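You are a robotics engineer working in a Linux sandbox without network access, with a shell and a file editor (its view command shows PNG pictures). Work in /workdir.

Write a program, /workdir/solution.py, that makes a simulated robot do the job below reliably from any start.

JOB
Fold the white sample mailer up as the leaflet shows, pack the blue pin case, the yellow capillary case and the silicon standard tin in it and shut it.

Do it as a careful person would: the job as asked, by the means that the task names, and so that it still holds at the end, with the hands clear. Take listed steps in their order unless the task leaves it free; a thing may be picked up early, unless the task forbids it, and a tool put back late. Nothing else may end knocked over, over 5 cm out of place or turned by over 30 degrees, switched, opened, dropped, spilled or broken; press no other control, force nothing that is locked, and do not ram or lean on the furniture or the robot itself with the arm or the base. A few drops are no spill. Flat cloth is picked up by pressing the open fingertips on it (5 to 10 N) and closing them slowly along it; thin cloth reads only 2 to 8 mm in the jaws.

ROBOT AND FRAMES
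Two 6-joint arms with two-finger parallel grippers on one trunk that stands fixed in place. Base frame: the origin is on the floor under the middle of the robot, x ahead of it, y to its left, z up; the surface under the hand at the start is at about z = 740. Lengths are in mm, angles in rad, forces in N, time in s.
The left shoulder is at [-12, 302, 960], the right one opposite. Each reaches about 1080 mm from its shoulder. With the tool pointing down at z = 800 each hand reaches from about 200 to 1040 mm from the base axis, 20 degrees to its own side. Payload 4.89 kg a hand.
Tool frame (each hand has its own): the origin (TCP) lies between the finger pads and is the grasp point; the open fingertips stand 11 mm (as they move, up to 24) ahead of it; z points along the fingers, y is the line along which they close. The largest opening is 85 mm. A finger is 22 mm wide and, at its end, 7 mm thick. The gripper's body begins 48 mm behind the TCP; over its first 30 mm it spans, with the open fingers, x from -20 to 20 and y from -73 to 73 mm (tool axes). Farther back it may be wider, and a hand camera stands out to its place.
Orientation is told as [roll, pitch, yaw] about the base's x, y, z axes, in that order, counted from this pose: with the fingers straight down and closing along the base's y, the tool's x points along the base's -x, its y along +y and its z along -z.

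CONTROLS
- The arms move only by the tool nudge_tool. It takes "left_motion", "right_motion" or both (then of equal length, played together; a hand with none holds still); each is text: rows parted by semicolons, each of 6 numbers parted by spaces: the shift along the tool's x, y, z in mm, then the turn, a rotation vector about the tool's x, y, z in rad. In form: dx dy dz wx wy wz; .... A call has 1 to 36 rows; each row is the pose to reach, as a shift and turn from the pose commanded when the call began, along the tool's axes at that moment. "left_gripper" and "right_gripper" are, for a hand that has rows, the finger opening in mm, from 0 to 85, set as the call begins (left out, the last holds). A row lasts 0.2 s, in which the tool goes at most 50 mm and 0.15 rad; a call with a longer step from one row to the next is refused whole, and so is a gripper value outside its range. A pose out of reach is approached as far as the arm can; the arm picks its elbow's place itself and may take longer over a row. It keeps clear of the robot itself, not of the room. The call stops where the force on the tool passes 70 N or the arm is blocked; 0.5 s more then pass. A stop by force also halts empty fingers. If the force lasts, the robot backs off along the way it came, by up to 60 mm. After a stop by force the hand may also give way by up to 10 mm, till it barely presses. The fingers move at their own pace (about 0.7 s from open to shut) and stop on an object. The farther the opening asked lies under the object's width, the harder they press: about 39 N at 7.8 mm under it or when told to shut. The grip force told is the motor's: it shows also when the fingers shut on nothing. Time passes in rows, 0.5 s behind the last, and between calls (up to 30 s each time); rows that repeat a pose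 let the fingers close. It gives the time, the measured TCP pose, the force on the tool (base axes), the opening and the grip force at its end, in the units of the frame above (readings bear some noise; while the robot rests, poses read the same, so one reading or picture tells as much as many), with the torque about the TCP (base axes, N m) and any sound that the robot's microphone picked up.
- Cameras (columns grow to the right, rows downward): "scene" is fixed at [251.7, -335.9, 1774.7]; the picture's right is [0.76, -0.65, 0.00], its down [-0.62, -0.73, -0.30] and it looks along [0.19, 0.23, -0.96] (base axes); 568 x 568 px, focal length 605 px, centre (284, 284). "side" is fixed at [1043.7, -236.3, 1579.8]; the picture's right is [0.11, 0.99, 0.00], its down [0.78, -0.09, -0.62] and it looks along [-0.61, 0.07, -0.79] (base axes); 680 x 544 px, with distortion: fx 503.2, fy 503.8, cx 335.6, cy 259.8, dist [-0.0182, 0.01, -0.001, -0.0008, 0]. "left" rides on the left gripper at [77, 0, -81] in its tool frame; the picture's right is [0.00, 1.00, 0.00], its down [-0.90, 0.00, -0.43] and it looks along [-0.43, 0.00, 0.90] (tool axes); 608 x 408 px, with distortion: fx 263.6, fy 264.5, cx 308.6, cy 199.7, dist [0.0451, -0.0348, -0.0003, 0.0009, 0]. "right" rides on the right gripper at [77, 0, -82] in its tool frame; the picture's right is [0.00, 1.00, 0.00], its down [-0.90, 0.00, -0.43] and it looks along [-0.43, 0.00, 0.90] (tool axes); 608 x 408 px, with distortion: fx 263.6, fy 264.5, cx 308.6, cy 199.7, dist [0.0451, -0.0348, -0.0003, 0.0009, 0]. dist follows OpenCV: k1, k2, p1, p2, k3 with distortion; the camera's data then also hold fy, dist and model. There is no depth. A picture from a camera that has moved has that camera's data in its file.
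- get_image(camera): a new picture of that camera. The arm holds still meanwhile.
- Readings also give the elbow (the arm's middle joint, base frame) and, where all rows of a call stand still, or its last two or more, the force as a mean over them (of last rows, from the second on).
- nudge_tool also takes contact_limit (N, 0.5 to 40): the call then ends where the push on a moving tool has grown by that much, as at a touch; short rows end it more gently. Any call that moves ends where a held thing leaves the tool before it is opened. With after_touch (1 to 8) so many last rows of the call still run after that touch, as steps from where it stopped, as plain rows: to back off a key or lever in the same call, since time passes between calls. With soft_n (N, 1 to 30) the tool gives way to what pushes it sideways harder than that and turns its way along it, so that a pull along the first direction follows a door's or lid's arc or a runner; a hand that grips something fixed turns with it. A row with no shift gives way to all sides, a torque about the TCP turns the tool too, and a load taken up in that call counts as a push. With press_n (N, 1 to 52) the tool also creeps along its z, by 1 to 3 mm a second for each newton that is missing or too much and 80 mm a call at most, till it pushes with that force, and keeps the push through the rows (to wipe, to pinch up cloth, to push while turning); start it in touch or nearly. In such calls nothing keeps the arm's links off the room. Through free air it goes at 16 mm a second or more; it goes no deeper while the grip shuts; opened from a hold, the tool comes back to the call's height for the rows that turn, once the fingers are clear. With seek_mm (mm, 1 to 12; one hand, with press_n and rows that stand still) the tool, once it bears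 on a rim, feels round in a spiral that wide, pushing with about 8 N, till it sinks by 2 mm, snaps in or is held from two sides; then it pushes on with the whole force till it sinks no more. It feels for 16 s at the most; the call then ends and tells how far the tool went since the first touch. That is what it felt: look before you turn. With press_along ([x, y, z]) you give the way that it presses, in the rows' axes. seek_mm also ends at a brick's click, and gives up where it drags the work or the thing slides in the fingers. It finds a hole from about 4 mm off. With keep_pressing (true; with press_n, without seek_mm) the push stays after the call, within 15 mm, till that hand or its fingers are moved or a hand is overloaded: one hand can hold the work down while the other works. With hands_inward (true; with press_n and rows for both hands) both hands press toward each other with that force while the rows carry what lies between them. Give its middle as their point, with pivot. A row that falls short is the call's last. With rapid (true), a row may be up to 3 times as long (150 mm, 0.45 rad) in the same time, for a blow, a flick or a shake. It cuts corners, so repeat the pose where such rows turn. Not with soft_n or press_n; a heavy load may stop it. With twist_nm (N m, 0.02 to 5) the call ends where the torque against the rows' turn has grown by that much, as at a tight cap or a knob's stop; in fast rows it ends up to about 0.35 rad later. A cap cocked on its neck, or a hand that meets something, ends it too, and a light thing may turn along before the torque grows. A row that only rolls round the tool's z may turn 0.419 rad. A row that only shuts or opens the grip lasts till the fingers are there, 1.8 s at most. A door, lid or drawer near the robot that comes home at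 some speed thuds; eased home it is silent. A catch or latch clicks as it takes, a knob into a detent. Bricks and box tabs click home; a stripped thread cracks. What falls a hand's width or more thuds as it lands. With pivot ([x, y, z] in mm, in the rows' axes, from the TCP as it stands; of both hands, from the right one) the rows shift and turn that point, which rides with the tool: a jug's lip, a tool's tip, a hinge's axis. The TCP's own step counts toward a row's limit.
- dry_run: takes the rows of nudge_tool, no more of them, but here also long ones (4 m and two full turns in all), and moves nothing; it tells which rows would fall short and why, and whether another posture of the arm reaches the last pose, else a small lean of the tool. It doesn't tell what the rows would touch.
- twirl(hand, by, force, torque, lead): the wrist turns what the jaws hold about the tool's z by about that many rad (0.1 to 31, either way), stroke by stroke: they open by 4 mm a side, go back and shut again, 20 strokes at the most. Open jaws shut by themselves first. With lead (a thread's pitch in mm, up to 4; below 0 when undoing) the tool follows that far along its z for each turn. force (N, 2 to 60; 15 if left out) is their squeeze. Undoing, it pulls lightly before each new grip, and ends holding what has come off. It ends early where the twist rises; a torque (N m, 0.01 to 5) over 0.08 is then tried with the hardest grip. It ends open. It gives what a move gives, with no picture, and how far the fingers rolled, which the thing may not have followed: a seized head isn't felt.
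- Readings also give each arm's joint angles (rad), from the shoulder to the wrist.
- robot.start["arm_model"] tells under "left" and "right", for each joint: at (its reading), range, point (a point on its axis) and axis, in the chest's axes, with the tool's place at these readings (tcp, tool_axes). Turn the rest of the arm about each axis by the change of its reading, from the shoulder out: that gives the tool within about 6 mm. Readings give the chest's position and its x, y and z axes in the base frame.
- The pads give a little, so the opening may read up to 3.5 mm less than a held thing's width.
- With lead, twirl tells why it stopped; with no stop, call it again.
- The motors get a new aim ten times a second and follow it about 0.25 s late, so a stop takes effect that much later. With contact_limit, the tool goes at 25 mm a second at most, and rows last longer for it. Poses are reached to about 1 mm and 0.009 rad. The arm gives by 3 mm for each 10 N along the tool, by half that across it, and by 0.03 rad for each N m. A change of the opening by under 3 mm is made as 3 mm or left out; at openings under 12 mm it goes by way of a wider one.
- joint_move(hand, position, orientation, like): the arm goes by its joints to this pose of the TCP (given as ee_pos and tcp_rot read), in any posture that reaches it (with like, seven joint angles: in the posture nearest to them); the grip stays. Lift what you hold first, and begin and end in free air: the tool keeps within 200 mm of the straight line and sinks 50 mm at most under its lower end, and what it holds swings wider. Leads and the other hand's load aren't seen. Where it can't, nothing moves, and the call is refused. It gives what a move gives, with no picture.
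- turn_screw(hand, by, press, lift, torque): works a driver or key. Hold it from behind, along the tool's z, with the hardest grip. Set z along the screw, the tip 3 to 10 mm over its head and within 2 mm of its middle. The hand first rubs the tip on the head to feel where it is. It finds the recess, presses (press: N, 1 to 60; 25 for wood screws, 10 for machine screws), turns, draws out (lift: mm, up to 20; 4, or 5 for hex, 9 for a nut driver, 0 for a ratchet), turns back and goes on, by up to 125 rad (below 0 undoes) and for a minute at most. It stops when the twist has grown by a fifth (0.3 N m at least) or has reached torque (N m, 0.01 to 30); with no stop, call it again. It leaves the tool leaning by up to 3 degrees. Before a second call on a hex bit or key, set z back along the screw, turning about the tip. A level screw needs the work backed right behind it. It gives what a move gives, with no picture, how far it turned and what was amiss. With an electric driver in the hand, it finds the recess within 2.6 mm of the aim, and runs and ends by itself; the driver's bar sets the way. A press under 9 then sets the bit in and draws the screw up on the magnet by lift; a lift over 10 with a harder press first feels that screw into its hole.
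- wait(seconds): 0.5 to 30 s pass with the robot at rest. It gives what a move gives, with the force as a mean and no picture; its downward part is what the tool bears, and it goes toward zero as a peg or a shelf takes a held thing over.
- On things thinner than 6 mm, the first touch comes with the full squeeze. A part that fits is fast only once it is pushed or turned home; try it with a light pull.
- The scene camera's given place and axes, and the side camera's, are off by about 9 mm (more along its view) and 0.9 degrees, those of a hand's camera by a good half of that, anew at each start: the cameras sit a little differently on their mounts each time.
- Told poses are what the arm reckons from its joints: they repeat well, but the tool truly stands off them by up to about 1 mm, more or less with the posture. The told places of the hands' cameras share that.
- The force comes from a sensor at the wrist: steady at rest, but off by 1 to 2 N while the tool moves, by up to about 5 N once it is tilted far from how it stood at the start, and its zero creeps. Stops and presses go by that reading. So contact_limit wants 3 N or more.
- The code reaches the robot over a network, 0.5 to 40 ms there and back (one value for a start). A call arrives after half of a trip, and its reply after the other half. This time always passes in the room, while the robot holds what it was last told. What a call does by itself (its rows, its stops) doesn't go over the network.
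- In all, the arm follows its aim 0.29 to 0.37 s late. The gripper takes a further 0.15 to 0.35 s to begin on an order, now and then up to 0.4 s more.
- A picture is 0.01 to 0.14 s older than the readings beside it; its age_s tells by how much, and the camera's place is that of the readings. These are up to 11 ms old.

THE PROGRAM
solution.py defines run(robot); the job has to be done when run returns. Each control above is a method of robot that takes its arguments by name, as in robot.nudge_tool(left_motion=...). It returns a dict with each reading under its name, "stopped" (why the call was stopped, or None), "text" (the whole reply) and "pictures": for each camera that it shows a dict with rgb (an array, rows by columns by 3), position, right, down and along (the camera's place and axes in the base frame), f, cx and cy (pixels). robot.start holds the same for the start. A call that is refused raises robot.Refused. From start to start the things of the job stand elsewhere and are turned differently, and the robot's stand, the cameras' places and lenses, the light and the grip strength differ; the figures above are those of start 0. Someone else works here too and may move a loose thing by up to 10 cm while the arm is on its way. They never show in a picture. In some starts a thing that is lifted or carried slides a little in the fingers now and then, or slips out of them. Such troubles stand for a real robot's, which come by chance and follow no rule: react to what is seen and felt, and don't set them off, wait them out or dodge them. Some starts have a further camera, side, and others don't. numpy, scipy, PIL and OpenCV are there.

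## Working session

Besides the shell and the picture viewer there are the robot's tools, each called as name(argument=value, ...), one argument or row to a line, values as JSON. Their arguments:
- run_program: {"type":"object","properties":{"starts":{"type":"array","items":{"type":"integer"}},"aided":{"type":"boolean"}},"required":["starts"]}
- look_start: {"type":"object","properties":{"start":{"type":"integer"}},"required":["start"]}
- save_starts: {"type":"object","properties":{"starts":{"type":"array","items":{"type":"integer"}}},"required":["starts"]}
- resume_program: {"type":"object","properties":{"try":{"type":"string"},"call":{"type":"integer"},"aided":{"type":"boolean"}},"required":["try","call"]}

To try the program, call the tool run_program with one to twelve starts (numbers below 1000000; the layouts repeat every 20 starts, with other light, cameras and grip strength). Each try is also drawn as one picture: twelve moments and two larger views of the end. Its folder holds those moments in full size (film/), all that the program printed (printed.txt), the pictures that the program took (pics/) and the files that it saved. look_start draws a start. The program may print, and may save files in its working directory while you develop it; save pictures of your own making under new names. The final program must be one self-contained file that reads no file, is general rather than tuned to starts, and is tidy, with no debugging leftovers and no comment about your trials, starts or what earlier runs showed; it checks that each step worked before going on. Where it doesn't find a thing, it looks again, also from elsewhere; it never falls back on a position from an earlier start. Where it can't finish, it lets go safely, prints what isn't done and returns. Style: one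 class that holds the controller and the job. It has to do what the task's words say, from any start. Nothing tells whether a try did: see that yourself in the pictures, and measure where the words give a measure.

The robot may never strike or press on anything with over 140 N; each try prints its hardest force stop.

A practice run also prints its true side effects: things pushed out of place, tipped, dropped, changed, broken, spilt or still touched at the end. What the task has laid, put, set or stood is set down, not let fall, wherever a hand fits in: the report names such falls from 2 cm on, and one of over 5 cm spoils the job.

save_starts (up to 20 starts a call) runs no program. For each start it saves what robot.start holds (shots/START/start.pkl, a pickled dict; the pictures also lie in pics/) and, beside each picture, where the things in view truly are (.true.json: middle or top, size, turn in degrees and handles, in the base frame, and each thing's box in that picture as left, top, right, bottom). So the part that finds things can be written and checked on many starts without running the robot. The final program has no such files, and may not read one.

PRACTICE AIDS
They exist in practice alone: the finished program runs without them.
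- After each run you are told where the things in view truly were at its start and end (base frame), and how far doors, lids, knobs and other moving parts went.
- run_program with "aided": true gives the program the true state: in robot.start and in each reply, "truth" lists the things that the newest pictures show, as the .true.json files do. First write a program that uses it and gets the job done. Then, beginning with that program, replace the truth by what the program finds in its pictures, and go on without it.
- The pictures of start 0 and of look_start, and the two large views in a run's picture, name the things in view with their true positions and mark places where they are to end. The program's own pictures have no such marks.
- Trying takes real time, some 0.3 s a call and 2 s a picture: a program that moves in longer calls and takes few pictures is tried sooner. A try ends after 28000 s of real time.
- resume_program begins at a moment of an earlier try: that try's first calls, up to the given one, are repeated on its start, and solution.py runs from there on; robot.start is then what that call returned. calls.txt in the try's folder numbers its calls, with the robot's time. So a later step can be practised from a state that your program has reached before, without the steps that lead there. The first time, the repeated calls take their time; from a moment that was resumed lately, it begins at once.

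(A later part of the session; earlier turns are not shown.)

```bash
cd /workdir; cat src/b_vision.py
```

```text
# ---------------------------------------------------------------- finding edges in pictures

def make_view(picture, hand):
    """A picture freed of distortion, with its camera and the derivatives by which edges are found."""
    lens = np.array([[picture['f'], 0, picture['cx']], [0, picture.get('fy', picture['f']), picture['cy']], [0, 0, 1]])
    rgb = cv2.undistort(np.ascontiguousarray(picture['rgb']), lens, np.array(picture.get('dist', np.zeros(5)), float))
    log = np.log(rgb.astype(np.float32) + 10)
    log -= np.median(log[log.mean(2) >= np.median(log.mean(2))], 0)
    light = cv2.GaussianBlur(log.mean(2), (0, 0), 0.8)
    warmth = cv2.GaussianBlur(log[..., 0] - log[..., 2], (0, 0), 1.2)
    black = ((light < np.percentile(light, 70) - 0.75) & (np.abs(warmth) < 0.45)).astype(np.uint8)
    dark, void = (cv2.dilate(mask.astype(np.uint8), np.ones((9, 9))) > 0
                  for mask in (cv2.morphologyEx(black, cv2.MORPH_OPEN, np.ones((7, 7))), rgb.max(2) == 0))

    def derive(image, *orders):
        return [cv2.Sobel(image, -1, dx, dy) / (8 if dx + dy == 1 else 4) for dx, dy in orders]
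    return SimpleNamespace(
        hand=hand, lens=lens, log=log, dark=dark, shown=1 - void.astype(np.float32),
        slopes=np.dstack(derive(light, (1, 0), (0, 1)) + derive(1.5 * warmth, (1, 0), (0, 1))),
        bends=np.dstack(derive(light, (2, 0), (1, 1), (0, 2))), position=np.array(picture['position'], float),
        axes=np.array([picture['right'], picture['down'], picture['along']], float))


def mounted(view, mount):
    """A view's camera, corrected by its mount's shift (mm), turn (degrees) and zoom (per cent)."""
    zoom = np.diag([1 + mount[6] / 100, 1 + mount[6] / 100, 1])
    return SimpleNamespace(place=view.position + mount[:3] @ view.axes, matrix=view.lens @ zoom @ turn(mount[3:6], 1) @ view.axes)


def pixels(camera, points):
    seen = (points - camera.place) @ camera.matrix.T
    return seen[..., :2] / np.maximum(seen[..., 2:], 1)


def covered(view, centres, radius):
    """The part of a view that balls round the centres would cover."""
    mask = np.zeros(view.shown.shape, np.uint8)
    for centre in centres:
        depth = (centre - view.camera.place) @ view.axes[2]
        if depth > 60:
            cv2.circle(mask, pixels(view.camera, centre).astype(int).tolist(), int(view.lens[0, 0] * radius / depth), 1, -1)
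    return mask > 0


def sample(image, uv):
    uv = np.ascontiguousarray(np.clip(uv, -9, 9999), np.float32)
    return cv2.remap(image, uv.reshape(len(uv), -1, 2), None, cv2.INTER_LINEAR).reshape(uv.shape[:-1] + image.shape[2:])


def step_strength(slopes, nx, ny):
    """How sharply light and warmth change along the direction (nx, ny)."""
    lx, ly, wx, wy = np.moveaxis(slopes, -1, 0)
    return np.maximum(np.hypot(lx * nx + ly * ny, wx * nx + wy * ny) - 0.7 * np.abs(lx * ny - ly * nx), 0)


def line_strength(bends, nx, ny):
    """How strong a dark line runs across the direction (nx, ny)."""
    xx, xy, yy = np.moveaxis(bends, -1, 0)
    return np.maximum(0.6 * (xx * nx * nx + 2 * xy * nx * ny + yy * ny * ny), 0)


def clearness(strength):
    return strength ** 2 / (strength ** 2 + 0.02 ** 2)


def edge_normals(camera, points, along):
    """The normals in the picture of edges through the points; zero for an edge that is seen end on."""
    normal = (pixels(camera, points + along) - pixels(camera, points))[:, ::-1] * [1, -1]
    length = np.linalg.norm(normal, axis=1, keepdims=True)
    return normal / np.maximum(length, 1e-6) * (length > 0.2)


def mailer_marks(state, camera):
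    """The points of the mailer's edges that it turns to a camera. Cut edges show as dark lines, the others as steps."""
    spins, shifts = frames(state)
    spin = spins[EDGES.panel]
    points = np.einsum('nij,nj->ni', spin, EDGES.point) + shifts[EDGES.panel]
    out, face, ray = np.einsum('nij,nj->ni', spin, EDGES.out), spin[:, :, 2], camera.place - points
    ray /= np.linalg.norm(ray, axis=1, keepdims=True)
    normal = edge_normals(camera, points, np.cross(out, face))
    thickness = np.abs(((pixels(camera, points + CARD * face) - pixels(camera, points)) * normal).sum(1))
    line = (EDGES.kind == SLOT) | (EDGES.kind == CUT) & ((ray * out).sum(1) > 0) & (thickness > 1.1)
    shown = normal.any(1) & ((EDGES.kind < 0) | (np.abs([state.get(name, 0) for name in NAMES])[EDGES.kind] > 35))
    for index, (_, _, outline) in enumerate(PANELS.values()):
        start, way = (points - shifts[index]) @ spins[index], ray @ spins[index]
        reach = -start[:, 2] / np.where(np.abs(way[:, 2]) < 1e-6, 1e-6, way[:, 2])
        shown &= ~((reach > 2) & (EDGES.panel != index) & within(outline, start + reach[:, None] * way, 1.5))
    local = (EDGES.point + (~line * np.sign((ray * face).sum(1)))[:, None] * CARD / 2 * UP)[shown]
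    panel = EDGES.panel[shown]

    def place(state):
        spins, shifts = frames(state)
        return np.einsum('nij,nj->ni', spins[panel], local) + shifts[panel]
    return SimpleNamespace(place=place, normal=normal[shown], line=line[shown])


def item_marks(item, state, camera):
    """The points of a case's outline as a camera sees it, or of the tin's top edge, since its bright side hardly shows."""
    rim, out = dots(item.outline, 3.0)
    spin, middle = turn(UP, state['heading']), np.array([state['x'], state['y'], state['top']])
    near = (((camera.place - middle) @ spin - rim) * out).sum(1, keepdims=True) > 0
    local = rim - 0.4 * out - (near & (not item.round)) * (THICK * UP + 0.7 * out)

    def place(state):
        return local @ turn(UP, state['heading']).T + [state['x'], state['y'], state['top']]
    return SimpleNamespace(place=place, normal=edge_normals(camera, place(state), np.cross(out, UP) @ spin.T),
                           line=np.zeros(len(local), bool))


def match(view, camera, marks, state, reach):
    """Looks along the marks' normals for edges: where these lie, how clear they are, and which marks the view shows."""
    uv = pixels(camera, marks.place(state))
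    offsets = np.arange(-reach - 0.5, reach + 0.6, 0.5)
    scan, (nx, ny) = uv[:, None] + offsets[:, None] * marks.normal[:, None], marks.normal.T[..., None]
    strength = sample(view.shown, scan) * np.where(marks.line[:, None], line_strength(sample(view.bends, scan), nx, ny),
                                                   step_strength(sample(view.slopes, scan), nx, ny))
    before, here, after, offsets = strength[:, :-2], strength[:, 1:-1], strength[:, 2:], offsets[1:-1]
    peak = clearness(here) * ((here > before) & (here >= after))
    best = np.arange(len(uv)), np.argmax(peak * here ** 0.3 * np.exp(-0.5 * (offsets / reach) ** 2), axis=1)
    vertex = 0.25 * (after - before)[best] / np.maximum((2 * here - before - after)[best], 1e-6)
    offset, shown = offsets[best[1]] + np.clip(vertex, -0.25, 0.25), sample(view.shown, uv) > 0.9
    return SimpleNamespace(uv=uv + offset[:, None] * marks.normal, offset=offset, clear=peak[best] * shown, shown=shown)


def support(model, state, views, reach=1.5):
    """How many marks of a model the views show, and how many of these lie on clear edges."""
    found = [match(view, view.camera, model(state, view.camera), state, reach) for view in views]
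    return (sum(one.shown.sum() for one in found),
            sum((one.clear * np.exp(-0.5 * (one.offset / reach) ** 2)).sum() for one in found))


def merit(model, state, views, reach=2.5):
    shown, met = support(model, state, views, reach)
    return met - 0.4 * shown


def agreement(model, state, views):
    shown, met = support(model, state, views)
    return met / (shown + 5)


def fit(model, state, free, views, reaches, mounts=None):
    """Moves the free values of a state till the model lies on the views' edges. Mounts, if given, are corrected too."""
    hands = list(mounts or {})
    prior = np.r_[[state[name] for name in free], np.zeros(7 * len(hands))]
    spread = np.r_[[5 if name in PANELS else 10 for name in free], [6, 6, 6, 0.7, 0.7, 0.7, 0.3] * len(hands)]
    values = np.concatenate([prior[:len(free)]] + [mounts[hand] for hand in hands])

    def unpack(values):
        trial = dict(zip(hands, values[len(free):].reshape(-1, 7)))
        return {**state, **dict(zip(free, values))}, [mounted(view, trial[view.hand]) if hands else view.camera for view in views]

    for reach in reaches:
        now, cameras = unpack(values)
        marks = [model(now, camera) for camera in cameras]
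        found = [match(view, camera, one, now, reach) for view, camera, one in zip(views, cameras, marks)]

        def misfit(values):
            trial, cameras = unpack(values)
            off = np.concatenate([edges.clear * ((pixels(camera, one.place(trial)) - edges.uv) * one.normal).sum(1)
                                  for camera, one, edges in zip(cameras, marks, found)])
            softened = np.sign(off) * reach / 4 * np.sqrt(np.log1p((4 * off / reach) ** 2))
            return np.r_[(values - prior) / spread, softened]
        values = least_squares(misfit, values, x_scale=spread, max_nfev=12).x
    if hands:
        mounts.update(zip(hands, values[len(free):].reshape(-1, 7)))
        for view in views:
            view.camera = mounted(view, mounts[view.hand])
    return unpack(values)[0]


def search(model, state, views, span, step, angles, count):
    """The best few places of a model within a span of where the state has it, turned by any of the angles."""
    steps = np.arange(-span, span + 0.1, step)
    shifts = np.stack(np.meshgrid(steps, steps, [0.0], indexing='ij'), -1).reshape(-1, 3)
    scores = np.zeros((len(angles), len(shifts)), np.float32)
    for view in views:
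        height, width = view.shown.shape
        maps = []
        for angle in np.arange(12) * np.pi / 12:
            clear = cv2.dilate(clearness(step_strength(view.slopes, np.cos(angle), np.sin(angle))).astype(np.float32), np.ones((5, 5)))
            maps.append(np.pad((cv2.GaussianBlur(clear, (0, 0), 2) - cv2.GaussianBlur(clear, (0, 0), 14)) * view.shown, 1))
        maps, moved = np.array(maps), (shifts @ view.camera.matrix.T).astype(np.float32)
        for score, angle in zip(scores, angles):
            turned = {**state, 'heading': state['heading'] + angle}
            marks = model(turned, view.camera)
            some = slice(None, None, 1 + len(marks.normal) // 250)
            seen = ((marks.place(turned)[some] - view.camera.place) @ view.camera.matrix.T).astype(np.float32)[:, None] + moved
            u, v = np.moveaxis(seen[..., :2] / np.maximum(seen[..., 2:], 1), -1, 0) + 1.5
            way = np.round(np.arctan2(marks.normal[some, 1], marks.normal[some, 0]) * 12 / np.pi).astype(int) % 12
            score += maps[way[:, None], np.clip(v, 0, height + 1).astype(int), np.clip(u, 0, width + 1).astype(int)].mean(0)
    scores = scores.reshape(len(angles), len(steps), len(steps))
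    peaks = np.argwhere(scores == maximum_filter(scores, 5))
    return [{**state, 'heading': state['heading'] + angles[k], 'x': state['x'] + steps[i], 'y': state['y'] + steps[j]}
            for k, i, j in peaks[np.argsort(-scores[tuple(peaks.T)])[:count]]]


def measure_mailer(state, views, creases):
    """The mailer near a state as the views show it. The given creases may have any angle."""
    creases = [name for name in state if name in creases]
    state = fit(mailer_marks, state, POSE, views, (8, 5))
    for reaches in ((4, 3), (3, 2)):
        for crease in creases:
            state = max([state] + [{**state, **shape} for shape in shapes(crease)], key=lambda trial: merit(mailer_marks, trial, views))
        state = fit(mailer_marks, state, POSE + creases, views, reaches)
    return state


def coloured_places(item, view, top):
    """The middles and long axes of patches that have an item's colour and size, if they are at the height top."""
    tinted = item.tint(*np.moveaxis(cv2.GaussianBlur(view.log, (0, 0), 0.7), -1, 0)).astype(np.uint8)
    count, labels = cv2.connectedComponents(cv2.morphologyEx(tinted, cv2.MORPH_CLOSE, np.ones((5, 5))))
    for label in range(1, count):
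        rows, columns = np.nonzero(labels == label)
        rays = np.column_stack([columns, rows, np.ones(len(rows))]) @ np.linalg.inv(view.camera.matrix).T
        falls = np.maximum(-rays[:, 2], 1e-3)
        depths = (view.camera.place[2] - top + THICK / 4) / falls
        (x, y), (length, width), angle = cv2.minAreaRect((view.camera.place + depths[:, None] * rays)[:, :2].astype(np.float32))
        if item.patch[0] < ((depths / view.lens[0, 0]) ** 2 / falls).sum() < item.patch[1] and 200 < x < 850 and abs(y) < 700:
            yield {'x': x, 'y': y, 'top': top, 'heading': 0 if item.round else angle + 90 * (width > length)}


def has_colour(item, state, view):
    """Whether a view shows an item's bright label, and its tint: as a stripe on the tin, all round the top of a case."""
    grid = np.stack(np.meshgrid(np.arange(-49, 50), np.arange(-25, 26), [0]), -1).reshape(-1, 3)
    top = grid[within(item.outline, grid, -1)]
    colours = sample(view.log, pixels(view.camera, top @ turn(UP, state['heading']).T + [state['x'], state['y'], state['top']]))
    tinted = item.tint(*colours.T)
    coloured = tinted.mean() > 0.025 if item.round else tinted[~within(item.outline, top, -4)].mean() > 0.55
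    return coloured and np.percentile(colours.mean(1), 75) > -0.3


def find_item(item, views, expected=None, top=ITEM_TOP):
    """The item as the best of the views shows it, or None. It is sought where its colour shows and where it is expected."""
    model, free, found = partial(item_marks, item), ['x', 'y', 'top'] + ['heading'] * (not item.round), []
    for view in views:
        trials = [{**expected, 'top': level} for level in {top, expected['top']}] if expected else []
        for patch in coloured_places(item, view, top):
            trials += [patch] + search(model, patch, [view], 27, 3, [0] if item.round else np.arange(-15, 16, 3), 5)
        for trial in trials:
            trial = fit(model, trial, free, [view], (4, 3, 2))
            if agreement(model, trial, [view]) > (0.6 if item.round else 0.7) and has_colour(item, trial, view):
                found.append((merit(model, trial, [view], 1.5) - 0.5 * abs(trial['top'] - top), trial))
    return max(found, key=lambda pair: pair[0])[1] if found else None


def bare_table(state, views):
    """A function that tells how far points lie inside the bare part of the table, from views of the flat blank."""
    corner, pitch = np.array([100.0, -600.0]), 4.0
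    grid = np.dstack([corner + pitch * np.moveaxis(np.mgrid[:180, :300], 0, -1), np.full((180, 300), TABLE)])
    local = (grid - [state['x'], state['y'], TABLE]) @ turn(UP, state['heading'])
    under, around = (np.any([within(outline, local, margin) for _, _, outline in PANELS.values()], 0) for margin in (6, 25))
    votes, looks = np.zeros(under.shape), np.zeros(under.shape)
    for view in views:
        uv = pixels(view.camera, grid)
        shown, colour = sample(view.shown, uv) > 0.9, sample(cv2.GaussianBlur(view.log, (0, 0), 1.5), uv)
        if (shown & around & ~under).any():
            colour = colour - np.median(colour[shown & around & ~under], 0)
            votes += shown & (np.abs(colour[..., 0] - colour[..., 2]) < 0.06) & (np.abs(colour.mean(2)) < 0.4)
            looks += shown
    bare = cv2.medianBlur((under | (votes > 0.4 * looks)).astype(np.uint8), 3)
    room = pitch * (distance_transform_edt(np.pad(bare, 1))[1:-1, 1:-1] - distance_transform_edt(1 - bare) - bare + 0.5)

    def room_at(points):
        index = np.clip(np.round((points - corner) / pitch).astype(int), 0, np.array(room.shape) - 1)
        return room[index[..., 0], index[..., 1]]
    return room_at
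```

```bash
cd /workdir; sed -n 1,400p src/c_job.py
```

```text
# ---------------------------------------------------------------- the fingertips' paths: point, tool axes, point of the tool

def front_wall_path(side, angles):
    crease = np.array([-51.5, side * 40, CARD / 2])
    for angle in angles:
        lean = np.interp(angle, [25, 70, 146], [0, 20, 28])
        axes = tool(0, -lean)
        if angle + lean < 90:
            point = swing(crease, (-1, 0, 0), UP, 68, angle)[0] + 13 * axes[:, 2]
        else:
            point = swing(crease, (-1, 0, 0), UP, 55, angle)[0]
        yield point, axes, tip() + [-11, 0, 0]


def pinch_pose(side, y, lean, wall, pitch=0.0, roll=0.0):
    """A pinch on the front wall, with the base tipped onto the back wall by pitch or onto a side wall by roll."""
    point = swing(np.array([-52.75, side * y, CARD / 2]), (-1, 0, 0), UP, 38, wall)[0]
    spin, corner = turn((-side * roll, pitch, 0), 1), np.array([51.5, side * 88, CARD / 2])
    return corner + spin @ (point - corner), spin @ turn((0, 1, 0), wall - 90) @ turn((side, 0, 0), lean) @ tool(side * -90)


def back_wall_path(side, angles):
    """The fingertip swings the back wall over by the lid's wing, and ends on the wall itself."""
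    for angle in angles:
        axes = tool(side * np.interp(angle, [30, 60], [19, 0]), np.interp(angle, [65, 100, 120, 146], [22, 15, 25, 15]),
                    side * np.interp(angle, [10, 55, 120, 135], [0, 25, 25, 10]))
        crease = np.array([51.5, side * np.interp(angle, [30, 60, 120, 126, 136], [104, 98, 98, 65, 30]), CARD / 2])
        radius = np.interp(angle, [4, 25, 60, 95, 120, 126, 136], [144, 134, 128, 124, 116, 106, 57])
        yield swing(crease, (1, 0, 0), UP, radius, angle)[0], axes, tip() + [11, 0, 0]


def ear_path(side, end, angles):
    """end is -1 for the front wall's ear and 1 for the back wall's. The path rises, to carry the ear over the base's slot."""
    slant = 7 if end > 0 else 14
    rise, inward = turn((0, end, 0), slant) @ UP, turn((0, end, 0), slant - 90) @ UP
    crease = np.array([end * 51.5, side * 84.7, CARD / 2]) + 14 * rise
    for angle in angles:
        if end > 0:
            axes = tool(side * np.interp(angle, [45, 120], [-90, 0]), np.interp(angle, [-30, 0, 25, 50, 90, 160], [22, 14, -4, -16, -14, -18]),
                        side * np.interp(angle, [-30, 25, 50, 90, 130, 160], [31, 37, 37, 27, 15, 8]))
            radius = np.interp(angle, [30, 90], [40, 33])
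        else:
            axes = tool(0, np.interp(angle, [0, 60, 120], [-15, -10, 5]), side * np.interp(angle, [0, 45, 105, 135, 160], [5, 32, 32, 20, 10]))
            radius = np.interp(angle, [40, 80, 130, 168], [35, 31, 31, 35])
        point, onward = swing(crease, (0, side, 0), inward, radius, angle)
        yield point, axes, foremost(axes, onward)


def wing_path(side, angles):
    """The path allows for the lid, which gives way as its wing is pushed."""
    for angle in angles:
        crease, along, inward = lid_frame(np.interp(angle, [0, 30, 60, 90, 120, 165], [-10, -3, -5, -14, -26, -38]))
        axes = tool(0, np.interp(angle, [0, 45, 90, 165], [15, 10, 5, 0]), side * np.interp(angle, [0, 45, 90, 130, 165], [15, 25, 28, 12, 0]))
        point, onward = swing(crease + 48 * along + [0, side * 77, 0], (0, side, 0), inward, 46, angle)
        yield point, axes, foremost(axes, onward)


class MailerPacker:
    """Moves the hands, keeps track of the mailer and takes the job's steps in their order."""

    def __init__(self, robot):
        self.robot = robot
        self.now = dict(robot.start)
        self.aim = {side: self.measured(side) for side in HAND}
        self.mounts = {side: np.zeros(7) for side in HAND}
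        self.state = {**dict(zip(POSE, WORKING_PLACE)), **dict.fromkeys(NAMES[1:] + ['tipped'], 0.0)}
        self.loose = set()
        self.room_at = None
        self.place = None
        self.holder = None
        self.carried = None
        self.clicked = False
        self.pressed_home = False

    # ---- moving the hands

    @property
    def origin(self):
        return np.array([self.state['x'], self.state['y'], TABLE])

    @property
    def axes(self):
        return turn(UP, self.state['heading'])

    def note(self, reply):
        self.now.update(reply)
        self.clicked |= 'click' in reply['text']

    def reading(self, side, name):
        return np.array(self.now[f'{HAND[side]}_{name}'], float)

    def measured(self, side):
        return self.reading(side, 'ee_pos'), Rotation.from_euler('xyz', self.reading(side, 'tcp_rot')).as_matrix() @ DOWN

    def at(self, point, axes, offset=tip()):
        """The TCP pose that puts a point of the tool on a point of the mailer's frame."""
        return self.origin + self.axes @ (np.asarray(point, float) - axes @ offset), self.axes @ axes

    def where(self, side, offset):
        """Where a point of the tool is in the mailer's frame."""
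        place, axes = self.measured(side)
        return (place + axes @ offset - self.origin) @ self.axes

    def shifted(self, side, by):
        place, axes = self.aim[side]
        return place + self.axes @ np.asarray(by, float), axes

    def settle(self, *sides):
        self.aim.update({side: self.measured(side) for side in sides})

    def drive(self, paths, opening=None, step=40.0, **options):
        """Takes each hand through its poses. Returns whether a touch, if one was asked for, ended the move."""
        rows = {side: between(self.aim[side], poses, step) for side, poses in paths.items()}
        count = max(map(len, rows.values()))
        rows = {side: poses + poses[-1:] * (count - len(poses)) for side, poses in rows.items()}
        for first in range(0, count, 36):
            call = {f'{HAND[side]}_gripper': float(opening) for side in rows if opening is not None}
            call.update({f'{HAND[side]}_motion': motion_text(self.aim[side], poses[first:first + 36]) for side, poses in rows.items()})
            self.note(self.robot.nudge_tool(**call, **options))
            self.aim.update({side: poses[first:first + 36][-1] for side, poses in rows.items()})
            stopped = self.now['stopped']
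            if stopped or 'press_n' in options:
                self.settle(*rows)
            if stopped and 'left the tool' in stopped and not self.carried:
                passed = first + int(re.search(r'row (\d+)|$', stopped)[1] or 1) - 1
                return self.drive({side: poses[passed:] for side, poses in rows.items()}, opening, step, **options)
            if stopped and 'as was asked' not in stopped:
                raise Trouble(stopped)
            if stopped:
                return True
        return False

    def move(self, side, poses, opening=None, step=40.0, **options):
        return self.drive({side: poses}, opening, step, **options)

    def travel(self, side, poses, opening=None, step=40.0):
        """A move that ends at rest in free air."""
        self.move(side, poses + poses[-1:], opening, step)
        self.settle(side)
        if np.linalg.norm(self.aim[side][0] - poses[-1][0]) > 15:
            raise Trouble(f'the {HAND[side]} hand did not get to its place')

    def follow(self, side, path, **options):
        if self.move(side, [self.at(*pose) for pose in path], step=25, **options):
            raise Trouble('the flap has caught on something')

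    def push(self, side, poses, direction, newtons, **options):
        along = self.axes @ unit(direction) @ self.aim[side][1]
        if 'keep_pressing' in options:
            self.holder = side
        self.move(side, poses, press_n=newtons, press_along=along.tolist(), **options)

    def grip(self, side, opening):
        """Sets the fingers, and returns the opening at which they stop."""
        self.move(side, [self.aim[side]] * 4, opening)
        return self.reading(side, 'grip_width')

    def wait(self, seconds):
        self.note(self.robot.wait(seconds=seconds))

    def park(self, *sides, x=-30, y=230):
        """Takes hands high up on their own sides, from where their cameras see the mailer."""
        paths = {}
        for side in sides:
            (place, axes), end = self.aim[side], self.origin + [x, side * y, 314]
            if np.linalg.norm(place - end) > 15:
                paths[side] = [(np.array([*(0.8 * place + 0.2 * end)[:2], max(place[2], TABLE + 220)]), axes), (end, DOWN), (end, DOWN)]
        if paths:
            self.drive(paths, 15)
            self.settle(*paths)

    def release(self, side):
        """Opens fingers that pinch the card. They stop pressing first, or they would drag it as they open."""
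        if 0.8 < self.reading(side, 'grip_width') < 20:
            if self.reading(side, 'ft_force')[2] > 12:
                self.push(side, [self.aim[side]] * 6, -UP, 1)
            self.grip(side, 32)

    def let_go(self, side):
        self.release(side)
        self.move(side, [self.shifted(side, height * UP) for height in (20, 150)])
        self.settle(side)

    def put_back(self):
        """Returns what a hand carries to the place from which it took it."""
        (side, (place, axes)), self.carried = self.carried, None
        if self.reading(side, 'grasp_force') > 5:
            self.travel(side, [self.shifted(side, 80 * UP), (place + 150 * UP, axes), (place + 20 * UP, axes)], step=25)
            self.move(side, [(place - 4 * UP, axes)], step=3, contact_limit=3.5)
            self.grip(side, self.reading(side, 'grip_width') + 12)

    def withdraw(self):
        """Draws both hands back from the work, last the one that holds it down."""
        self.settle(*HAND)
        if self.carried:
            self.put_back()
        for side in sorted(HAND, key=lambda side: side == self.holder):
            if self.aim[side][0][2] < TABLE + 280:
                self.release(side)
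                place, axes = self.aim[side]
                back = place - 50 * axes[:, 2]
                self.move(side, [(back, axes), (np.array([*back[:2], max(back[2], TABLE + 200)]), axes)], step=20, contact_limit=25)
                self.settle(side)

    # ---- looking

    def look(self, side):
        """A view from a hand's camera, without the parts that the other wrist and the two black grippers hide."""
        view = make_view(self.robot.get_image(camera=HAND[side])['pictures'][HAND[side]], side)
        view.camera = mounted(view, self.mounts[side])
        place, axes = self.measured(-side)
        spine = place - np.outer(np.arange(0, 331, 15), axes[:, 2])
        grippers = covered(view, spine[:9], 70)
        grippers[int(view.lens[1, 2]) + 10:] = True
        view.shown[covered(view, spine[8:], 55) | grippers & view.dark] = 0
        return view

    def outlooks(self):
        """The views of both hands, from one pair of places after another."""
        for x, y in ((-30, 230), (50, 330), (130, 230), (-70, 380), (30, 150)):
            self.park(*HAND, x=x, y=y)
            yield [self.look(side) for side in HAND]

    def survey(self):
        """Finds the flat blank, calibrates the cameras on it and notes where the table is bare."""
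        for views in self.outlooks():
            state = search(mailer_marks, self.state, views, 240, 8, np.arange(-90, 91, 3.0), 1)[0]
            mounts = {side: np.zeros(7) for side in HAND}
            state = fit(mailer_marks, state, POSE, views, (12, 8, 5, 3), mounts)
            if agreement(mailer_marks, state, views) < 0.55:
                continue
            self.state, self.mounts = state, mounts
            self.park(*HAND)
            for side in HAND:
                for x, y, z, yaw, back in ((20, 130, 250, -90, 0), (60, 70, 240, 0, 20), (0, 0, 270, 80, 0), (-60, 90, 200, -20, -15)):
                    axes = tool(side * yaw, back)
                    self.travel(side, [(self.origin + self.axes @ [60, 0, 0] + [x, side * y, z] - axes @ tip(), axes)], 85)
                    views.append(self.look(side))
                self.park(side)
            self.state = fit(mailer_marks, state, POSE, views, (12, 8, 5, 3, 2), self.mounts)
            if min(agreement(mailer_marks, self.state, [view]) for view in views) > 0.55:
                self.room_at = bare_table(self.state, views)
                return
        raise Failure('the flat mailer was not found')

    def observe(self):
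        """Takes the hands out of the way and measures the mailer, wherever it now is."""
        for views in self.outlooks():
            starts = [self.state] + search(mailer_marks, self.state, views, 39, 3, np.arange(-9, 10, 3.0), 1)
            trials = [measure_mailer(start, views, self.loose) for start in starts]
            if max(agreement(mailer_marks, trial, views) for trial in trials) < 0.62:
                trials += [measure_mailer(trial, views, self.loose)
                           for trial in search(mailer_marks, self.state, views, 132, 6, np.arange(-45, 46, 3.0), 3)]
            best = max(trials, key=lambda trial: merit(mailer_marks, trial, views))
            if agreement(mailer_marks, best, views) > 0.48:
                self.state = best
                self.park(*HAND)
                return
        raise Failure('the mailer was not found again')

    def glance(self, side):
        """Checks with one hand's camera that the mailer is still where it was, and corrects its place."""
        views = [self.look(side)]
        state = measure_mailer(self.state, views, ())
        if agreement(mailer_marks, state, views) < 0.38:
            raise Trouble('the mailer is not where it was')
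        self.state = state

    # ---- holding the mailer and raising its flaps

    def press_down(self, side, offset, level, newtons):
        """A leaning tool is pressed partly along itself, so that it does not drag the card sideways as it gives."""
        self.push(side, [self.aim[side]] * 7, self.aim[side][1][:, 2] @ self.axes - UP, newtons, keep_pressing=True)
        if self.reading(side, 'ft_force')[2] < newtons / 2 or abs(self.where(side, offset)[2] - level) > 7:
            raise Trouble(f'the {HAND[side]} hand does not bear on the mailer')

    def hold(self, side, x, y, axes, opening=85):
        """Presses the card on the table with the open fingertips."""
        self.travel(side, [self.at((x, y, 170), axes, tip(opening))], opening)
        self.glance(side)
        self.travel(side, [self.at((x, y, z), axes, tip(opening)) for z in (170, CARD + 11)])
        self.press_down(side, tip(opening), CARD + 2, 40)

    def hold_ear(self, side):
        """Pulls the back wall upright by its ear, else the other ear stands in the side wall's way, and presses the base down."""
        def pose(wall, above=0):
            spin, crease = turn((0, 1, 0), 85 - wall), np.array([51.5, side * 84.7, CARD / 2])
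            return self.at(crease + spin @ [-40 - above * 0.15, 0, 5 + above], spin @ tool(0, -8))
        wall = self.state['back']
        self.travel(side, [pose(wall, 160)], 50)
        self.glance(side)
        self.travel(side, [pose(wall, above) for above in (150, 60, 0)])
        if not 0.8 < self.grip(side, 0) < 6:
            raise Trouble('the ear is not between the fingers')
        self.move(side, [pose(angle) for angle in np.linspace(wall, 85, 6)])
        self.press_down(side, tip(), CARD + 1, 40)
        self.state['back'] = 88

    def hold_wall(self, side):
        """Takes a finished side wall between the fingers and presses it on the table."""
        axes = tool(0, -5)
        self.travel(side, [self.at((-5, side * 84.5, 150), axes, tip(30))], 36)
        self.glance(side)
        self.travel(side, [self.at((-5, side * 84.5, z), axes, tip(30)) for z in (140, 80, 40, 12)])
        if not 6.5 < self.grip(side, 6) < 14:
            raise Trouble('the side wall is not between the fingers')
        self.push(side, [self.aim[side]] * 5, -UP, 25, keep_pressing=True)

    def hold_ridge(self, side):
        """Presses on top of a finished side wall, leaning away from the lid's wings."""
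        axes, offset = tool(side * -90, 0, side * 28), tip(58) + [-5, 0, 0]
        self.travel(side, [self.at((-12, side * 125, 170), axes, offset)], 58)
        self.glance(side)
        self.travel(side, [self.at((-12, side * 88.5, z), axes, offset) for z in (100, 76)])
        self.press_down(side, offset, 68, 28)

    def pinch(self, side, point, axes):
        """Takes the standing front wall between the fingers."""
        self.travel(side, [self.at(point + [-10, 0, 130], axes)], 36)
        self.glance(side)
        self.travel(side, [self.at(point - back * axes[:, 2], axes) for back in (70, 0)], step=20)
        if not 0.8 < self.grip(side, 0) < 6:
            raise Trouble('the front wall is not between the fingers')

    # ---- the long walls

    def hold_for_front_wall(self):
        """Holds the base with the hand that is worse placed for the front wall, and returns the other one."""
        heading = self.state['heading']
        side = 1 if (heading > 0) == (abs(heading) < 38) else -1
        self.park(side, y=380)
        self.hold(-side, 28, side * 10, tool(0, 30))
        self.travel(side, [self.at((-135, side * 50, 130), tool())], 0)
        self.glance(side)
        return side

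    def raise_front_wall(self):
        """Presses a fingertip against the flat wall's far edge, and carries that edge along its arc by friction."""
        side = self.hold_for_front_wall()
        crease, flat = np.array([-51.5, side * 40, CARD / 2]), np.array([-1.0, 0, 0])
        corner, start = foremost(tool(), -flat), (crease + 73 * flat)[:2]
        self.travel(side, [self.at((*start, z), tool(), corner) for z in (60, 5)], 0)
        if not (self.move(side, [self.at((*start, -6), tool(), corner)], step=2, contact_limit=4)
                and self.move(side, [self.shifted(side, -14 * flat)], step=1, contact_limit=3)):
            raise Trouble("the fingertip missed the front wall's edge")
        for newtons in (8.5, 17):
            self.push(side, [self.aim[side]] * 6, -flat, newtons)
        for low, high, rows in ((0, 10, 8), (10, 26, 9), (26, 46, 8), (46, 66, 7)):
            arc = [swing(crease, flat, UP, 68, angle)[0] for angle in np.linspace(low, high, rows + 1)]
            way = unit(2 * crease - arc[0] - arc[-1])
            self.push(side, [self.shifted(side, point - arc[0]) for point in arc[1:]], way, 17)
            if self.reading(side, 'ft_force') @ self.axes @ way > -2:
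                raise Trouble("the front wall's edge slipped off the fingertip")
        self.travel(side, [self.shifted(side, 12 * UP + away * flat) for away in (0, 55)])
        self.park(side, y=380)
        self.let_go(-side)

    def fold_front_wall(self):
        side = self.hold_for_front_wall()
        path = list(front_wall_path(side, np.linspace(21, 146, 18)))
        self.travel(side, [self.at(path[0][0] + [-12, 0, z], *path[0][1:]) for z in (40, 0)])
        self.follow(side, path)
        self.wait(8)
        self.follow(side, front_wall_path(side, np.linspace(130, 65, 6)))
        self.park(side, y=380)
        self.let_go(-side)

    def raise_back_wall(self):
        """One hand holds the flat back wall down while the other tips the base up against it."""
        def tipping(first, last):
            return [pinch_pose(side, 40, 0, wall - 0.43 * (pitch - start), pitch) for pitch in np.linspace(first, last, 12)]
        side, wall, start = 1 if self.state['y'] > 2 * self.state['heading'] else -1, self.state['front'], self.state['tipped']
        self.pinch(side, *pinch_pose(side, 40, 0, wall, start))
        axes = tool(side * 90, 26, side * -22)
        self.travel(-side, [self.at((94, -side * y, z), axes, foremost(axes, -UP)) for y, z in ((130, 170), (74, 70), (74, 9))], 0)
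        self.press_down(-side, foremost(axes, -UP), CARD, 25)
        self.follow(side, tipping(start, 84))
        self.wait(5)
        self.follow(side, tipping(84, 42))
        self.let_go(-side)
        self.follow(side, tipping(42, 0))
        self.let_go(side)
        self.state['tipped'] = 0.0

    def fold_back_wall(self):
        side = 1 if self.state['heading'] > 25 else -1
        path = list(back_wall_path(side, np.linspace(min(28, self.state['back'] - 8), 146, 25)))
        self.travel(side, [self.at(path[0][0] + shift, *path[0][1:]) for shift in ([35, side * 20, 70], [25, 0, 0])], 0)
        self.hold(-side, 0, -side * 195, tool(side * 60), 60)
        self.glance(side)
        self.follow(side, path)
        self.wait(8)
        self.follow(side, back_wall_path(side, np.linspace(140, 70, 12)))
        self.travel(side, [self.shifted(side, (0, side * 90, 30))])
        self.let_go(-side)

    # ---- the place where both hands reach all of the mailer
```

```bash
cd /workdir; sed -n 400,770p src/c_job.py
```

```text
    def choose_place(self):
        """The pose nearest to the best one to which the mailer can slide over bare table, with room round it."""
        here = np.array([self.state[name] for name in POSE])
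        bar, behind = dots(rectangle(100, 458), 10)[0], dots(rectangle(130, 200), 12)[0] + [120, 0, 0]

        def room(points, pose):
            return self.room_at((points @ turn(UP, pose[2]).T)[:, :2] + pose[:2]).min()

        def cost(pose):
            on_the_way = min(room(bar, here + (pose - here) * share) for share in np.linspace(0.2, 1, 9))
            x, y, heading = pose - WORKING_PLACE
            elbows_bent_further = abs(0.07 * y + 0.4 * heading) - 0.13 * x
            return (np.linalg.norm([x / 40, y / 40, heading / 6]) + max(0, elbows_bent_further - 6) * 1.5
                    + max(0, 6 - on_the_way) / 2 + max(0, 15 - room(behind, pose)) / 5)
        return min(np.array(list(product(range(390, 481, 10), range(-70, 71, 10), range(-12, 13, 3))), float), key=cost)

    def in_place(self):
        return self.place is None or (np.abs([self.state[name] for name in POSE] - self.place) < [15, 20, 6]).all()

    def slide(self):
        """Pinches the front wall and slides the mailer to its place."""
        side = 1 if self.state['y'] + self.place[1] > 0 else -1
        point, axes = pinch_pose(side, 32, 0, self.state['front'])
        self.pinch(side, point, axes)
        here, poses = np.array([self.state[name] for name in POSE]), []
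        for pose in np.linspace(here, self.place, 16):
            self.state.update(zip(POSE, pose))
            poses.append(self.at(point, axes))
        self.move(side, poses, step=12)
        self.let_go(side)
        self.observe()

    # ---- the ears and the side walls

    def fold_ears(self, side):
        self.hold(-side, -4, -side * 75, tool(0, -8))
        for end, name in ((1, f'{HAND[side]} back ear'), (-1, f'{HAND[side]} front ear')):
            if self.state[name] >= LEAST_EAR:
                continue
            self.glance(side)
            path = list(ear_path(side, end, np.linspace(-30, 160, 16)))
            above = ([45, side * 25, 160], [20, side * 10, 50]) if end > 0 else ([-15, side * 10, 130], [-10, side * 5, 40])
            self.travel(side, [self.at(path[0][0] + shift, *path[0][1:]) for shift in (*above, 0)], 0)
            self.follow(side, path[1:], contact_limit=12)
            self.wait(2)
            self.follow(side, path[-3:6:-2])
            self.travel(side, [self.shifted(side, (-10 * (end > 0), side * 10, 30)), self.at((-30, side * 140, 150), tool(side * -30))])
            self.state[name] = 83
        self.let_go(-side)

    def raise_side_wall(self, side):
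        """Sets the front wall upright and rocks the mailer over a side wall's crease, so that the table bends that wall up."""
        way = [pinch_pose(side, 55, 35, 91, roll=roll) for roll in np.linspace(0, 62, 13)]
        self.park(-side, y=330)
        self.pinch(side, *pinch_pose(side, 55, 35, self.state['front']))
        self.follow(side, way)
        self.wait(5)
        self.follow(side, way[::-1])
        self.let_go(side)

    def fold_side_wall(self, side):
        """Rolls a raised side wall's liner over the ears and presses the liner's tab into its slot."""
        if self.state[f'{HAND[-side]} wall'] > 80:
            self.hold_wall(-side)
        else:
            self.hold_ear(-side)
        self.glance(side)
        self.crease_ridge(side)
        self.roll_liner(side)
        self.lock_liner(side)
        self.let_go(-side)
        self.state.update({f'{HAND[side]} ridge': 92, f'{HAND[side]} liner': 88})

    def crease_ridge(self, side):
        """Pushes the side wall upright and bends it over the top of the ears, so that it folds there first."""
        way = [(88 + radius * np.cos(angle), radius * np.sin(angle), 20)
               for radius, angle in zip((130, 115, 98, 90, 88), np.radians((12, 35, 50, 62, 74)))]
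        way += [(98, 87, 20), (90, 87, 16), (80, 85, 10), (73, 78, 4), (71, 70, 0), (71, 63, 0), (71, 59, 0)]
        poses = [self.at((0, side * y, z), tool(0, 0, side * lean)) for y, z, lean in way]
        self.travel(side, [self.at((0, side * 238, z), tool(0, 0, side * 20)) for z in (130, 31)], 0)
        self.move(side, poses[:6], step=14)
        self.move(side, poses[6:], step=5)
        self.move(side, poses[-2:2:-1], step=10)
        self.travel(side, [self.shifted(side, (0, side * 10, 40))])

    def roll_liner(self, side):
        """The inner finger folds the liner down and draws it against the ears, while the outer one backs the wall."""
        def pad(y, z, opening=34, lean=0):
            return self.at((0, side * y, z), tool(0, 0, side * lean), tip(opening) + [0, -side * opening / 2, 0])
        axes, lead = tool(0, 0, side * 15), tip(45) + [0, -side * 29.5, 0]
        self.travel(side, [self.at((0, side * 155, z), axes, lead) for z in (125, 75)], 45)
        way = ((150, 75), (125, 82), (100, 85), (78, 81), (62, 73), (56, 64))
        self.move(side, [self.at((0, side * y, z), axes, lead) for y, z in way], step=8)
        self.move(side, [pad(62, 48, 37, 8)] * 3, 37, step=5)
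        self.move(side, [pad(58, 34), pad(57, 16)], 34, step=5)
        self.move(side, [pad(68, 18)], step=3)

    def lock_liner(self, side):
        """The inner fingertip draws the liner over its slot, rising so that the tab does not jam, and the palm's edge presses it in."""
        def pad(y, z):
            return self.at((24, side * y, z), tool(0, -25, side * -4), tip(22) + [0, -side * 11, 0])
        self.move(side, [pad(73, 17)], step=8)
        self.move(side, [pad(73, 17), pad(74, 20), pad(80, 24), pad(86, 24), pad(86, 24)], 22, step=2)
        self.push(side, [self.aim[side]] * 12, -UP, 40)
        self.move(side, [self.shifted(side, (0, -side * 7, 22))], step=8)
        self.move(side, [self.shifted(side, (-40, -side * 6, 90))], step=25)
        self.settle(side)

    def fix(self, angles):
        """Notes the angles of creases that are now locked in place."""
        self.state.update(angles)
        self.loose -= set(angles)

    # ---- packing

    def open_lid(self):
        """Bends the lid back, out of the hands' way."""
        self.hold_ridge(-1)
        self.glance(1)
        poses = []
        for angle in np.linspace(8, -54, 12):
            crease, along, inward = lid_frame(angle)
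            poses.append(self.at(crease + 146 * along + [0, 42, 0] + inward * CARD / 2, tool(), tip() + [-11, 0, 0]))
        self.travel(1, [self.at((-20, 70, 215), tool()), poses[0]], 0)
        self.move(1, poses, step=15)
        self.move(1, poses[-2:3:-1], step=15)
        self.travel(1, [self.shifted(1, (-10, 0, 50))])
        self.let_go(-1)

    def find(self, item):
        for views in self.outlooks():
            found = find_item(item, views)
            if found:
                self.park(*HAND)
                return found
        raise Trouble(f'the {item.name} was not found')

    def take(self, side, item, found, grip):
        """Comes down on an item in stages, looking each time, till the fingers feel what it lies on, and grips it.

        The hand's camera is kept on the inner side. False if something is in the way."""
        def grasp():
            yaw = (found['heading'] + grip.turned - side * 40 + 90) % 180 - 90 + side * 40
            return grip.pose(np.array([found['x'], found['y'], found['top']]), yaw)
        opening = min(grip.width + 20, 85)
        place, axes = grasp()
        self.travel(side, [(place + height * UP, axes) for height in (220, 150)], opening)
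        for _ in range(4):
            found = find_item(item, [self.look(side)], found)
            if not found:
                raise Trouble(f'the {item.name} is not where it was')
            place, axes = grasp()
            above = place + 35 * UP
            if np.linalg.norm(above - self.aim[side][0]) < 5 or self.move(side, [(above, axes)] * 2, step=5, contact_limit=6):
                break
        self.move(side, [(place - 35 * UP, axes)], step=3, contact_limit=4)
        lowest = self.aim[side][0][2] + tip(grip.width)[2] - tip(opening)[2]
        if lowest > place[2] + grip.depth - 4:
            self.travel(side, [self.shifted(side, 80 * UP)])
            return False
        level = max(np.clip(lowest + THICK - grip.depth, place[2] - 4, place[2] + 4), lowest + 1)
        self.move(side, [(np.array([*place[:2], level]), axes)], step=5)
        if abs(self.grip(side, grip.width - 5) - grip.width) > 4:
            self.grip(side, opening)
            raise Trouble(f'the {item.name} is not between the fingers')
        return True

    def free(self, side, item, found):
        """Takes a hemmed-in item as best it can, moves it toward the mailer and shoves its neighbours off with it."""
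        along, across, _ = turn(UP, found['heading']).T
        for grip in item.grips[1:]:
            if self.take(side, item, found, grip):
                place, axes = self.aim[side]
                inward = place + 20 * along * np.sign(along @ (self.origin - place))
                way = [place, inward, inward + 30 * across, inward - 30 * across, inward]
                self.move(side, [(point + 2 * UP, axes) for point in way] + [(inward, axes)], step=5, contact_limit=8)
                self.grip(side, min(grip.width + 12, 85))
                return

    def pack(self, item, berth, heading):
        def over(shift):
            return grip.pose(self.origin + self.axes @ np.add(berth, shift) + THICK * UP, self.state['heading'] + side * heading)
        found, grip = self.find(item), item.grips[0]
        side = 1 if found['y'] > self.state['y'] else -1
        if not self.take(side, item, found, grip):
            self.free(side, item, found)
            raise Trouble(f'something was in the way to the {item.name}')
        self.carried = side, self.aim[side]
        self.travel(side, [self.shifted(side, height * UP) for height in (10, 160)], step=25)
        self.travel(side, [over((-35, side * 200, 120))], step=30)
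        self.glance(-side)
        self.travel(side, [over(shift) for shift in ((-15, 0, 110), (-10, 0, 90), (0, 0, 70), (0, 0, 18))], step=20)
        if self.reading(side, 'grasp_force') < 5:
            raise Trouble(f'the {item.name} has slipped from the fingers')
        self.move(side, [over(-4 * UP)], step=3, contact_limit=3.5)
        self.carried = None
        self.grip(side, grip.width + 6)
        self.travel(side, [over(height * UP) for height in (12, 24, 70)], step=20)
        if item is YELLOW:
            self.make_room(side)
        self.travel(side, [self.shifted(side, (-20, 0, 70))])

    def make_room(self, side):
        """Pushes the yellow case toward the front wall, where open fingers would not fit, to make room for the tin."""
        axes, level = tool(0, -15), CARD + THICK + 7
        self.travel(side, [self.at((x, 0, z), axes) for x, z in ((0, 120), (34, 75), (34, 55), (34, level))], 0)
        self.move(side, [self.at((6, 0, level), axes)], step=5)
        self.travel(side, [self.at((14, 0, z), axes) for z in (level + 2, 90)])

    def is_packed(self, item, berth, heading):
        """Looks into the box: the item has to lie there, clear of the ways of the lid's wings."""
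        for side in HAND:
            self.travel(side, [self.at((20, side * 10, 170), tool())], 15)
            x, y, top = self.origin + self.axes @ berth + THICK * UP
            found = find_item(item, [self.look(side)], {'x': x, 'y': y, 'top': top, 'heading': self.state['heading'] + heading}, top)
            self.park(side)
            if found:
                rim = dots(item.outline)[0] @ turn(UP, found['heading']).T + [found['x'], found['y'], 0]
                return within(rectangle(112, 146), (rim - self.origin) @ self.axes).all()
        return False

    # ---- shutting

    def fold_wing(self, side):
        self.hold_ridge(-side)
        self.glance(side)
        path = list(wing_path(side, np.linspace(0, 156, 12)))
        self.travel(side, [self.at(path[0][0] + shift, *path[0][1:]) for shift in ([20, side * 70, 90], [35, side * 45, 10], [35, 0, 0])], 0)
        self.follow(side, path)
        self.wait(2)
        self.follow(side, path[-2:4:-1])
        self.travel(side, [self.shifted(side, (0, side * 40, 60))])
        self.let_go(-side)

    def fold_tuck(self):
        """Takes the tuck loosely between the fingers and turns it over."""
        def fork(lid, tuck, radius=29):
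            return self.at(on_tuck(lid, tuck, radius) + [0, -15, 0], tool(90, -lid - tuck))
        self.hold_ridge(1)
        self.glance(-1)
        lid, tuck = self.state['lid'], self.state['tuck']
        self.travel(-1, [self.at((60, -120, 270), tool(45)), fork(lid, tuck, 95), fork(lid, tuck)], 64)
        self.grip(-1, 3.5)
        self.move(-1, [fork(*stage) for stage in ((-25, 20), (-32, 45), (-40, 70), (-47, 100)) if stage[1] > tuck], step=12)
        self.wait(2)
        self.move(-1, [fork(-35, 80), fork(-20, 62)], step=12)
        self.grip(-1, 50)
        self.travel(-1, [fork(-20, 62, 85), self.at((0, -120, 270), tool(45))])
        self.let_go(1)

    def clear_tuck_way(self):
        """Looks down along the inside of the front wall, and tips the mailer back if a case has to slide away from there."""
        self.travel(1, [self.at((36, 0, 240), tool())], 15)
        view, strip = self.look(1), np.array([(-46.5, y, CARD + THICK) for y in range(-72, 73)])
        self.park(1)
        colours = sample(view.log, pixels(view.camera, self.origin + strip @ self.axes.T))
        if any(case.tint(*colours.T).sum() > 5 for case in (BLUE, YELLOW)):
            way = [pinch_pose(-1, 32, 0, 90, pitch) for pitch in np.linspace(0, 48, 17)]
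            self.pinch(-1, *way[0])
            self.follow(-1, way + way[::-1])
            self.let_go(-1)
            self.observe()

    def shut_lid(self):
        """The front finger curls the tuck in behind the front wall, then the rear one presses the lid home."""
        def curl(lid, tuck, lean):
            point = on_tuck(lid, tuck, 42) - CARD / 2 * lid_frame(lid + tuck)[2]
            return self.at(point + [0, -15, 0], tool(90, lean), tip(50) + [0, 25, 0])

        def press(lid, lean):
            crease, along, inward = lid_frame(lid)
            return self.at(crease + 58 * along - CARD / 2 * inward + [0, -15, 0], tool(90, lean), tip(50) - [0, 25, 0])
        if self.state['lid'] < 0:
            self.clear_tuck_way()
        self.hold_ridge(1)
        self.glance(-1)
        lid, tuck = min(self.state['lid'], 45), self.state['tuck']
        place, axes = curl(lid - 6, tuck - 12, 0)
        self.travel(-1, [self.at((20, -15, 265), tool(90)), (np.array([*place[:2], TABLE + 275]), axes), (place, axes)], 50)
        stages = ((-10, 68, 0), (5, 76, 0), (20, 86, 0), (30, 96, 0), (40, 107, -4), (48, 114, -11), (53, 115, -16), (58, 113, -20))
        self.move(-1, [curl(*stage) for stage in stages if stage[0] > lid], step=6)
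        self.move(-1, [press(*stage) for stage in ((64, -12), (70, 0), (80, 8), (91, 15))], step=5, contact_limit=16)
        self.pressed_home = self.where(-1, tip(50) - [0, 25, 0])[2] < 75
        self.travel(-1, [self.shifted(-1, 60 * UP)])
        self.let_go(1)
        self.state['tuck'] = 89

    # ---- the job

    def achieve(self, act, done, creases):
        """Acts and looks at the outcome, a few times if need be. creases has the angles that the act should leave."""
        for _ in range(6):
            try:
                if not self.in_place():
                    self.slide()
                act()
                self.state.update(creases)
            except Trouble as trouble:
                print(f'Trying again: {trouble}.')
                self.withdraw()
            self.observe()
            if done():
                return
        raise Failure('it did not work in six attempts')

    def fold(self, act, creases, least, usual):
        """Works on creases till they all rest at the least angle or beyond."""
        def done():
            return self.state['tipped'] < 4 and all(self.state[name] / least >= 1 for name in creases)
        self.loose |= set(creases)
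        if not done():
            self.achieve(act, done, dict.fromkeys(creases, usual))

    def fold_long_walls(self):
        self.fold(self.raise_front_wall, ['front'], 20, 33)
        self.fold(self.fold_front_wall, ['front'], 68, 83)
        self.loose.add('tipped')
        self.fold(self.raise_back_wall, ['back'], 20, 40)
        self.fix({'tipped': 0.0})
        self.fold(self.fold_back_wall, ['back'], 68, 83)
        self.place = self.choose_place()

    def fold_all_ears(self):
        for side in (-1, 1):
            self.fold(partial(self.fold_ears, side), [f'{HAND[side]} back ear', f'{HAND[side]} front ear'], LEAST_EAR, 83)

    def fold_side_walls(self):
        for side in (-1, 1):
            name = HAND[side]
            self.fold(partial(self.raise_side_wall, side), [f'{name} wall'], 20, 30)
            self.clicked = False
            self.achieve(partial(self.fold_side_wall, side), lambda: self.clicked and self.state[f'{name} wall'] > 84, {f'{name} wall': 90})
            self.fix({f'{name} wall': 90, f'{name} ridge': 92, f'{name} liner': 88, f'{name} back ear': 90, f'{name} front ear': 90})

    def pack_items(self):
        self.fold(self.open_lid, ['lid'], -12, -22)
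        for berth in BERTHS:
            self.achieve(partial(self.pack, *berth), partial(self.is_packed, *berth), {})

    def fold_lid_flaps(self):
        for side in HAND:
            self.fold(partial(self.fold_wing, side), [f'{HAND[side]} wing'], 84, 97)
        self.fold(self.fold_tuck, ['tuck'], 40, 54)

    def shut(self):
        self.achieve(self.shut_lid, lambda: self.pressed_home and self.state['lid'] > 86, {'lid': 90})

    def run(self):
        steps = [('find the mailer', self.survey), ('fold the long walls up', self.fold_long_walls),
                 ('fold the ears in', self.fold_all_ears), ('lock the side walls', self.fold_side_walls),
                 ('pack the two cases and the tin', self.pack_items), ("fold the lid's wings and tuck", self.fold_lid_flaps),
                 ('shut the lid', self.shut)]
        for index, (_, step) in enumerate(steps):
            try:
                step()
            except (Failure, Trouble, self.robot.Refused) as reason:
                print(f'Not done ({reason}): ' + '; '.join(what for what, _ in steps[index:]) + '.')
                with suppress(Trouble, self.robot.Refused):
                    self.withdraw()
                    self.park(*HAND)
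                return
        print('The mailer is folded, packed and shut.')


def run(robot):
    MailerPacker(robot).run()
```

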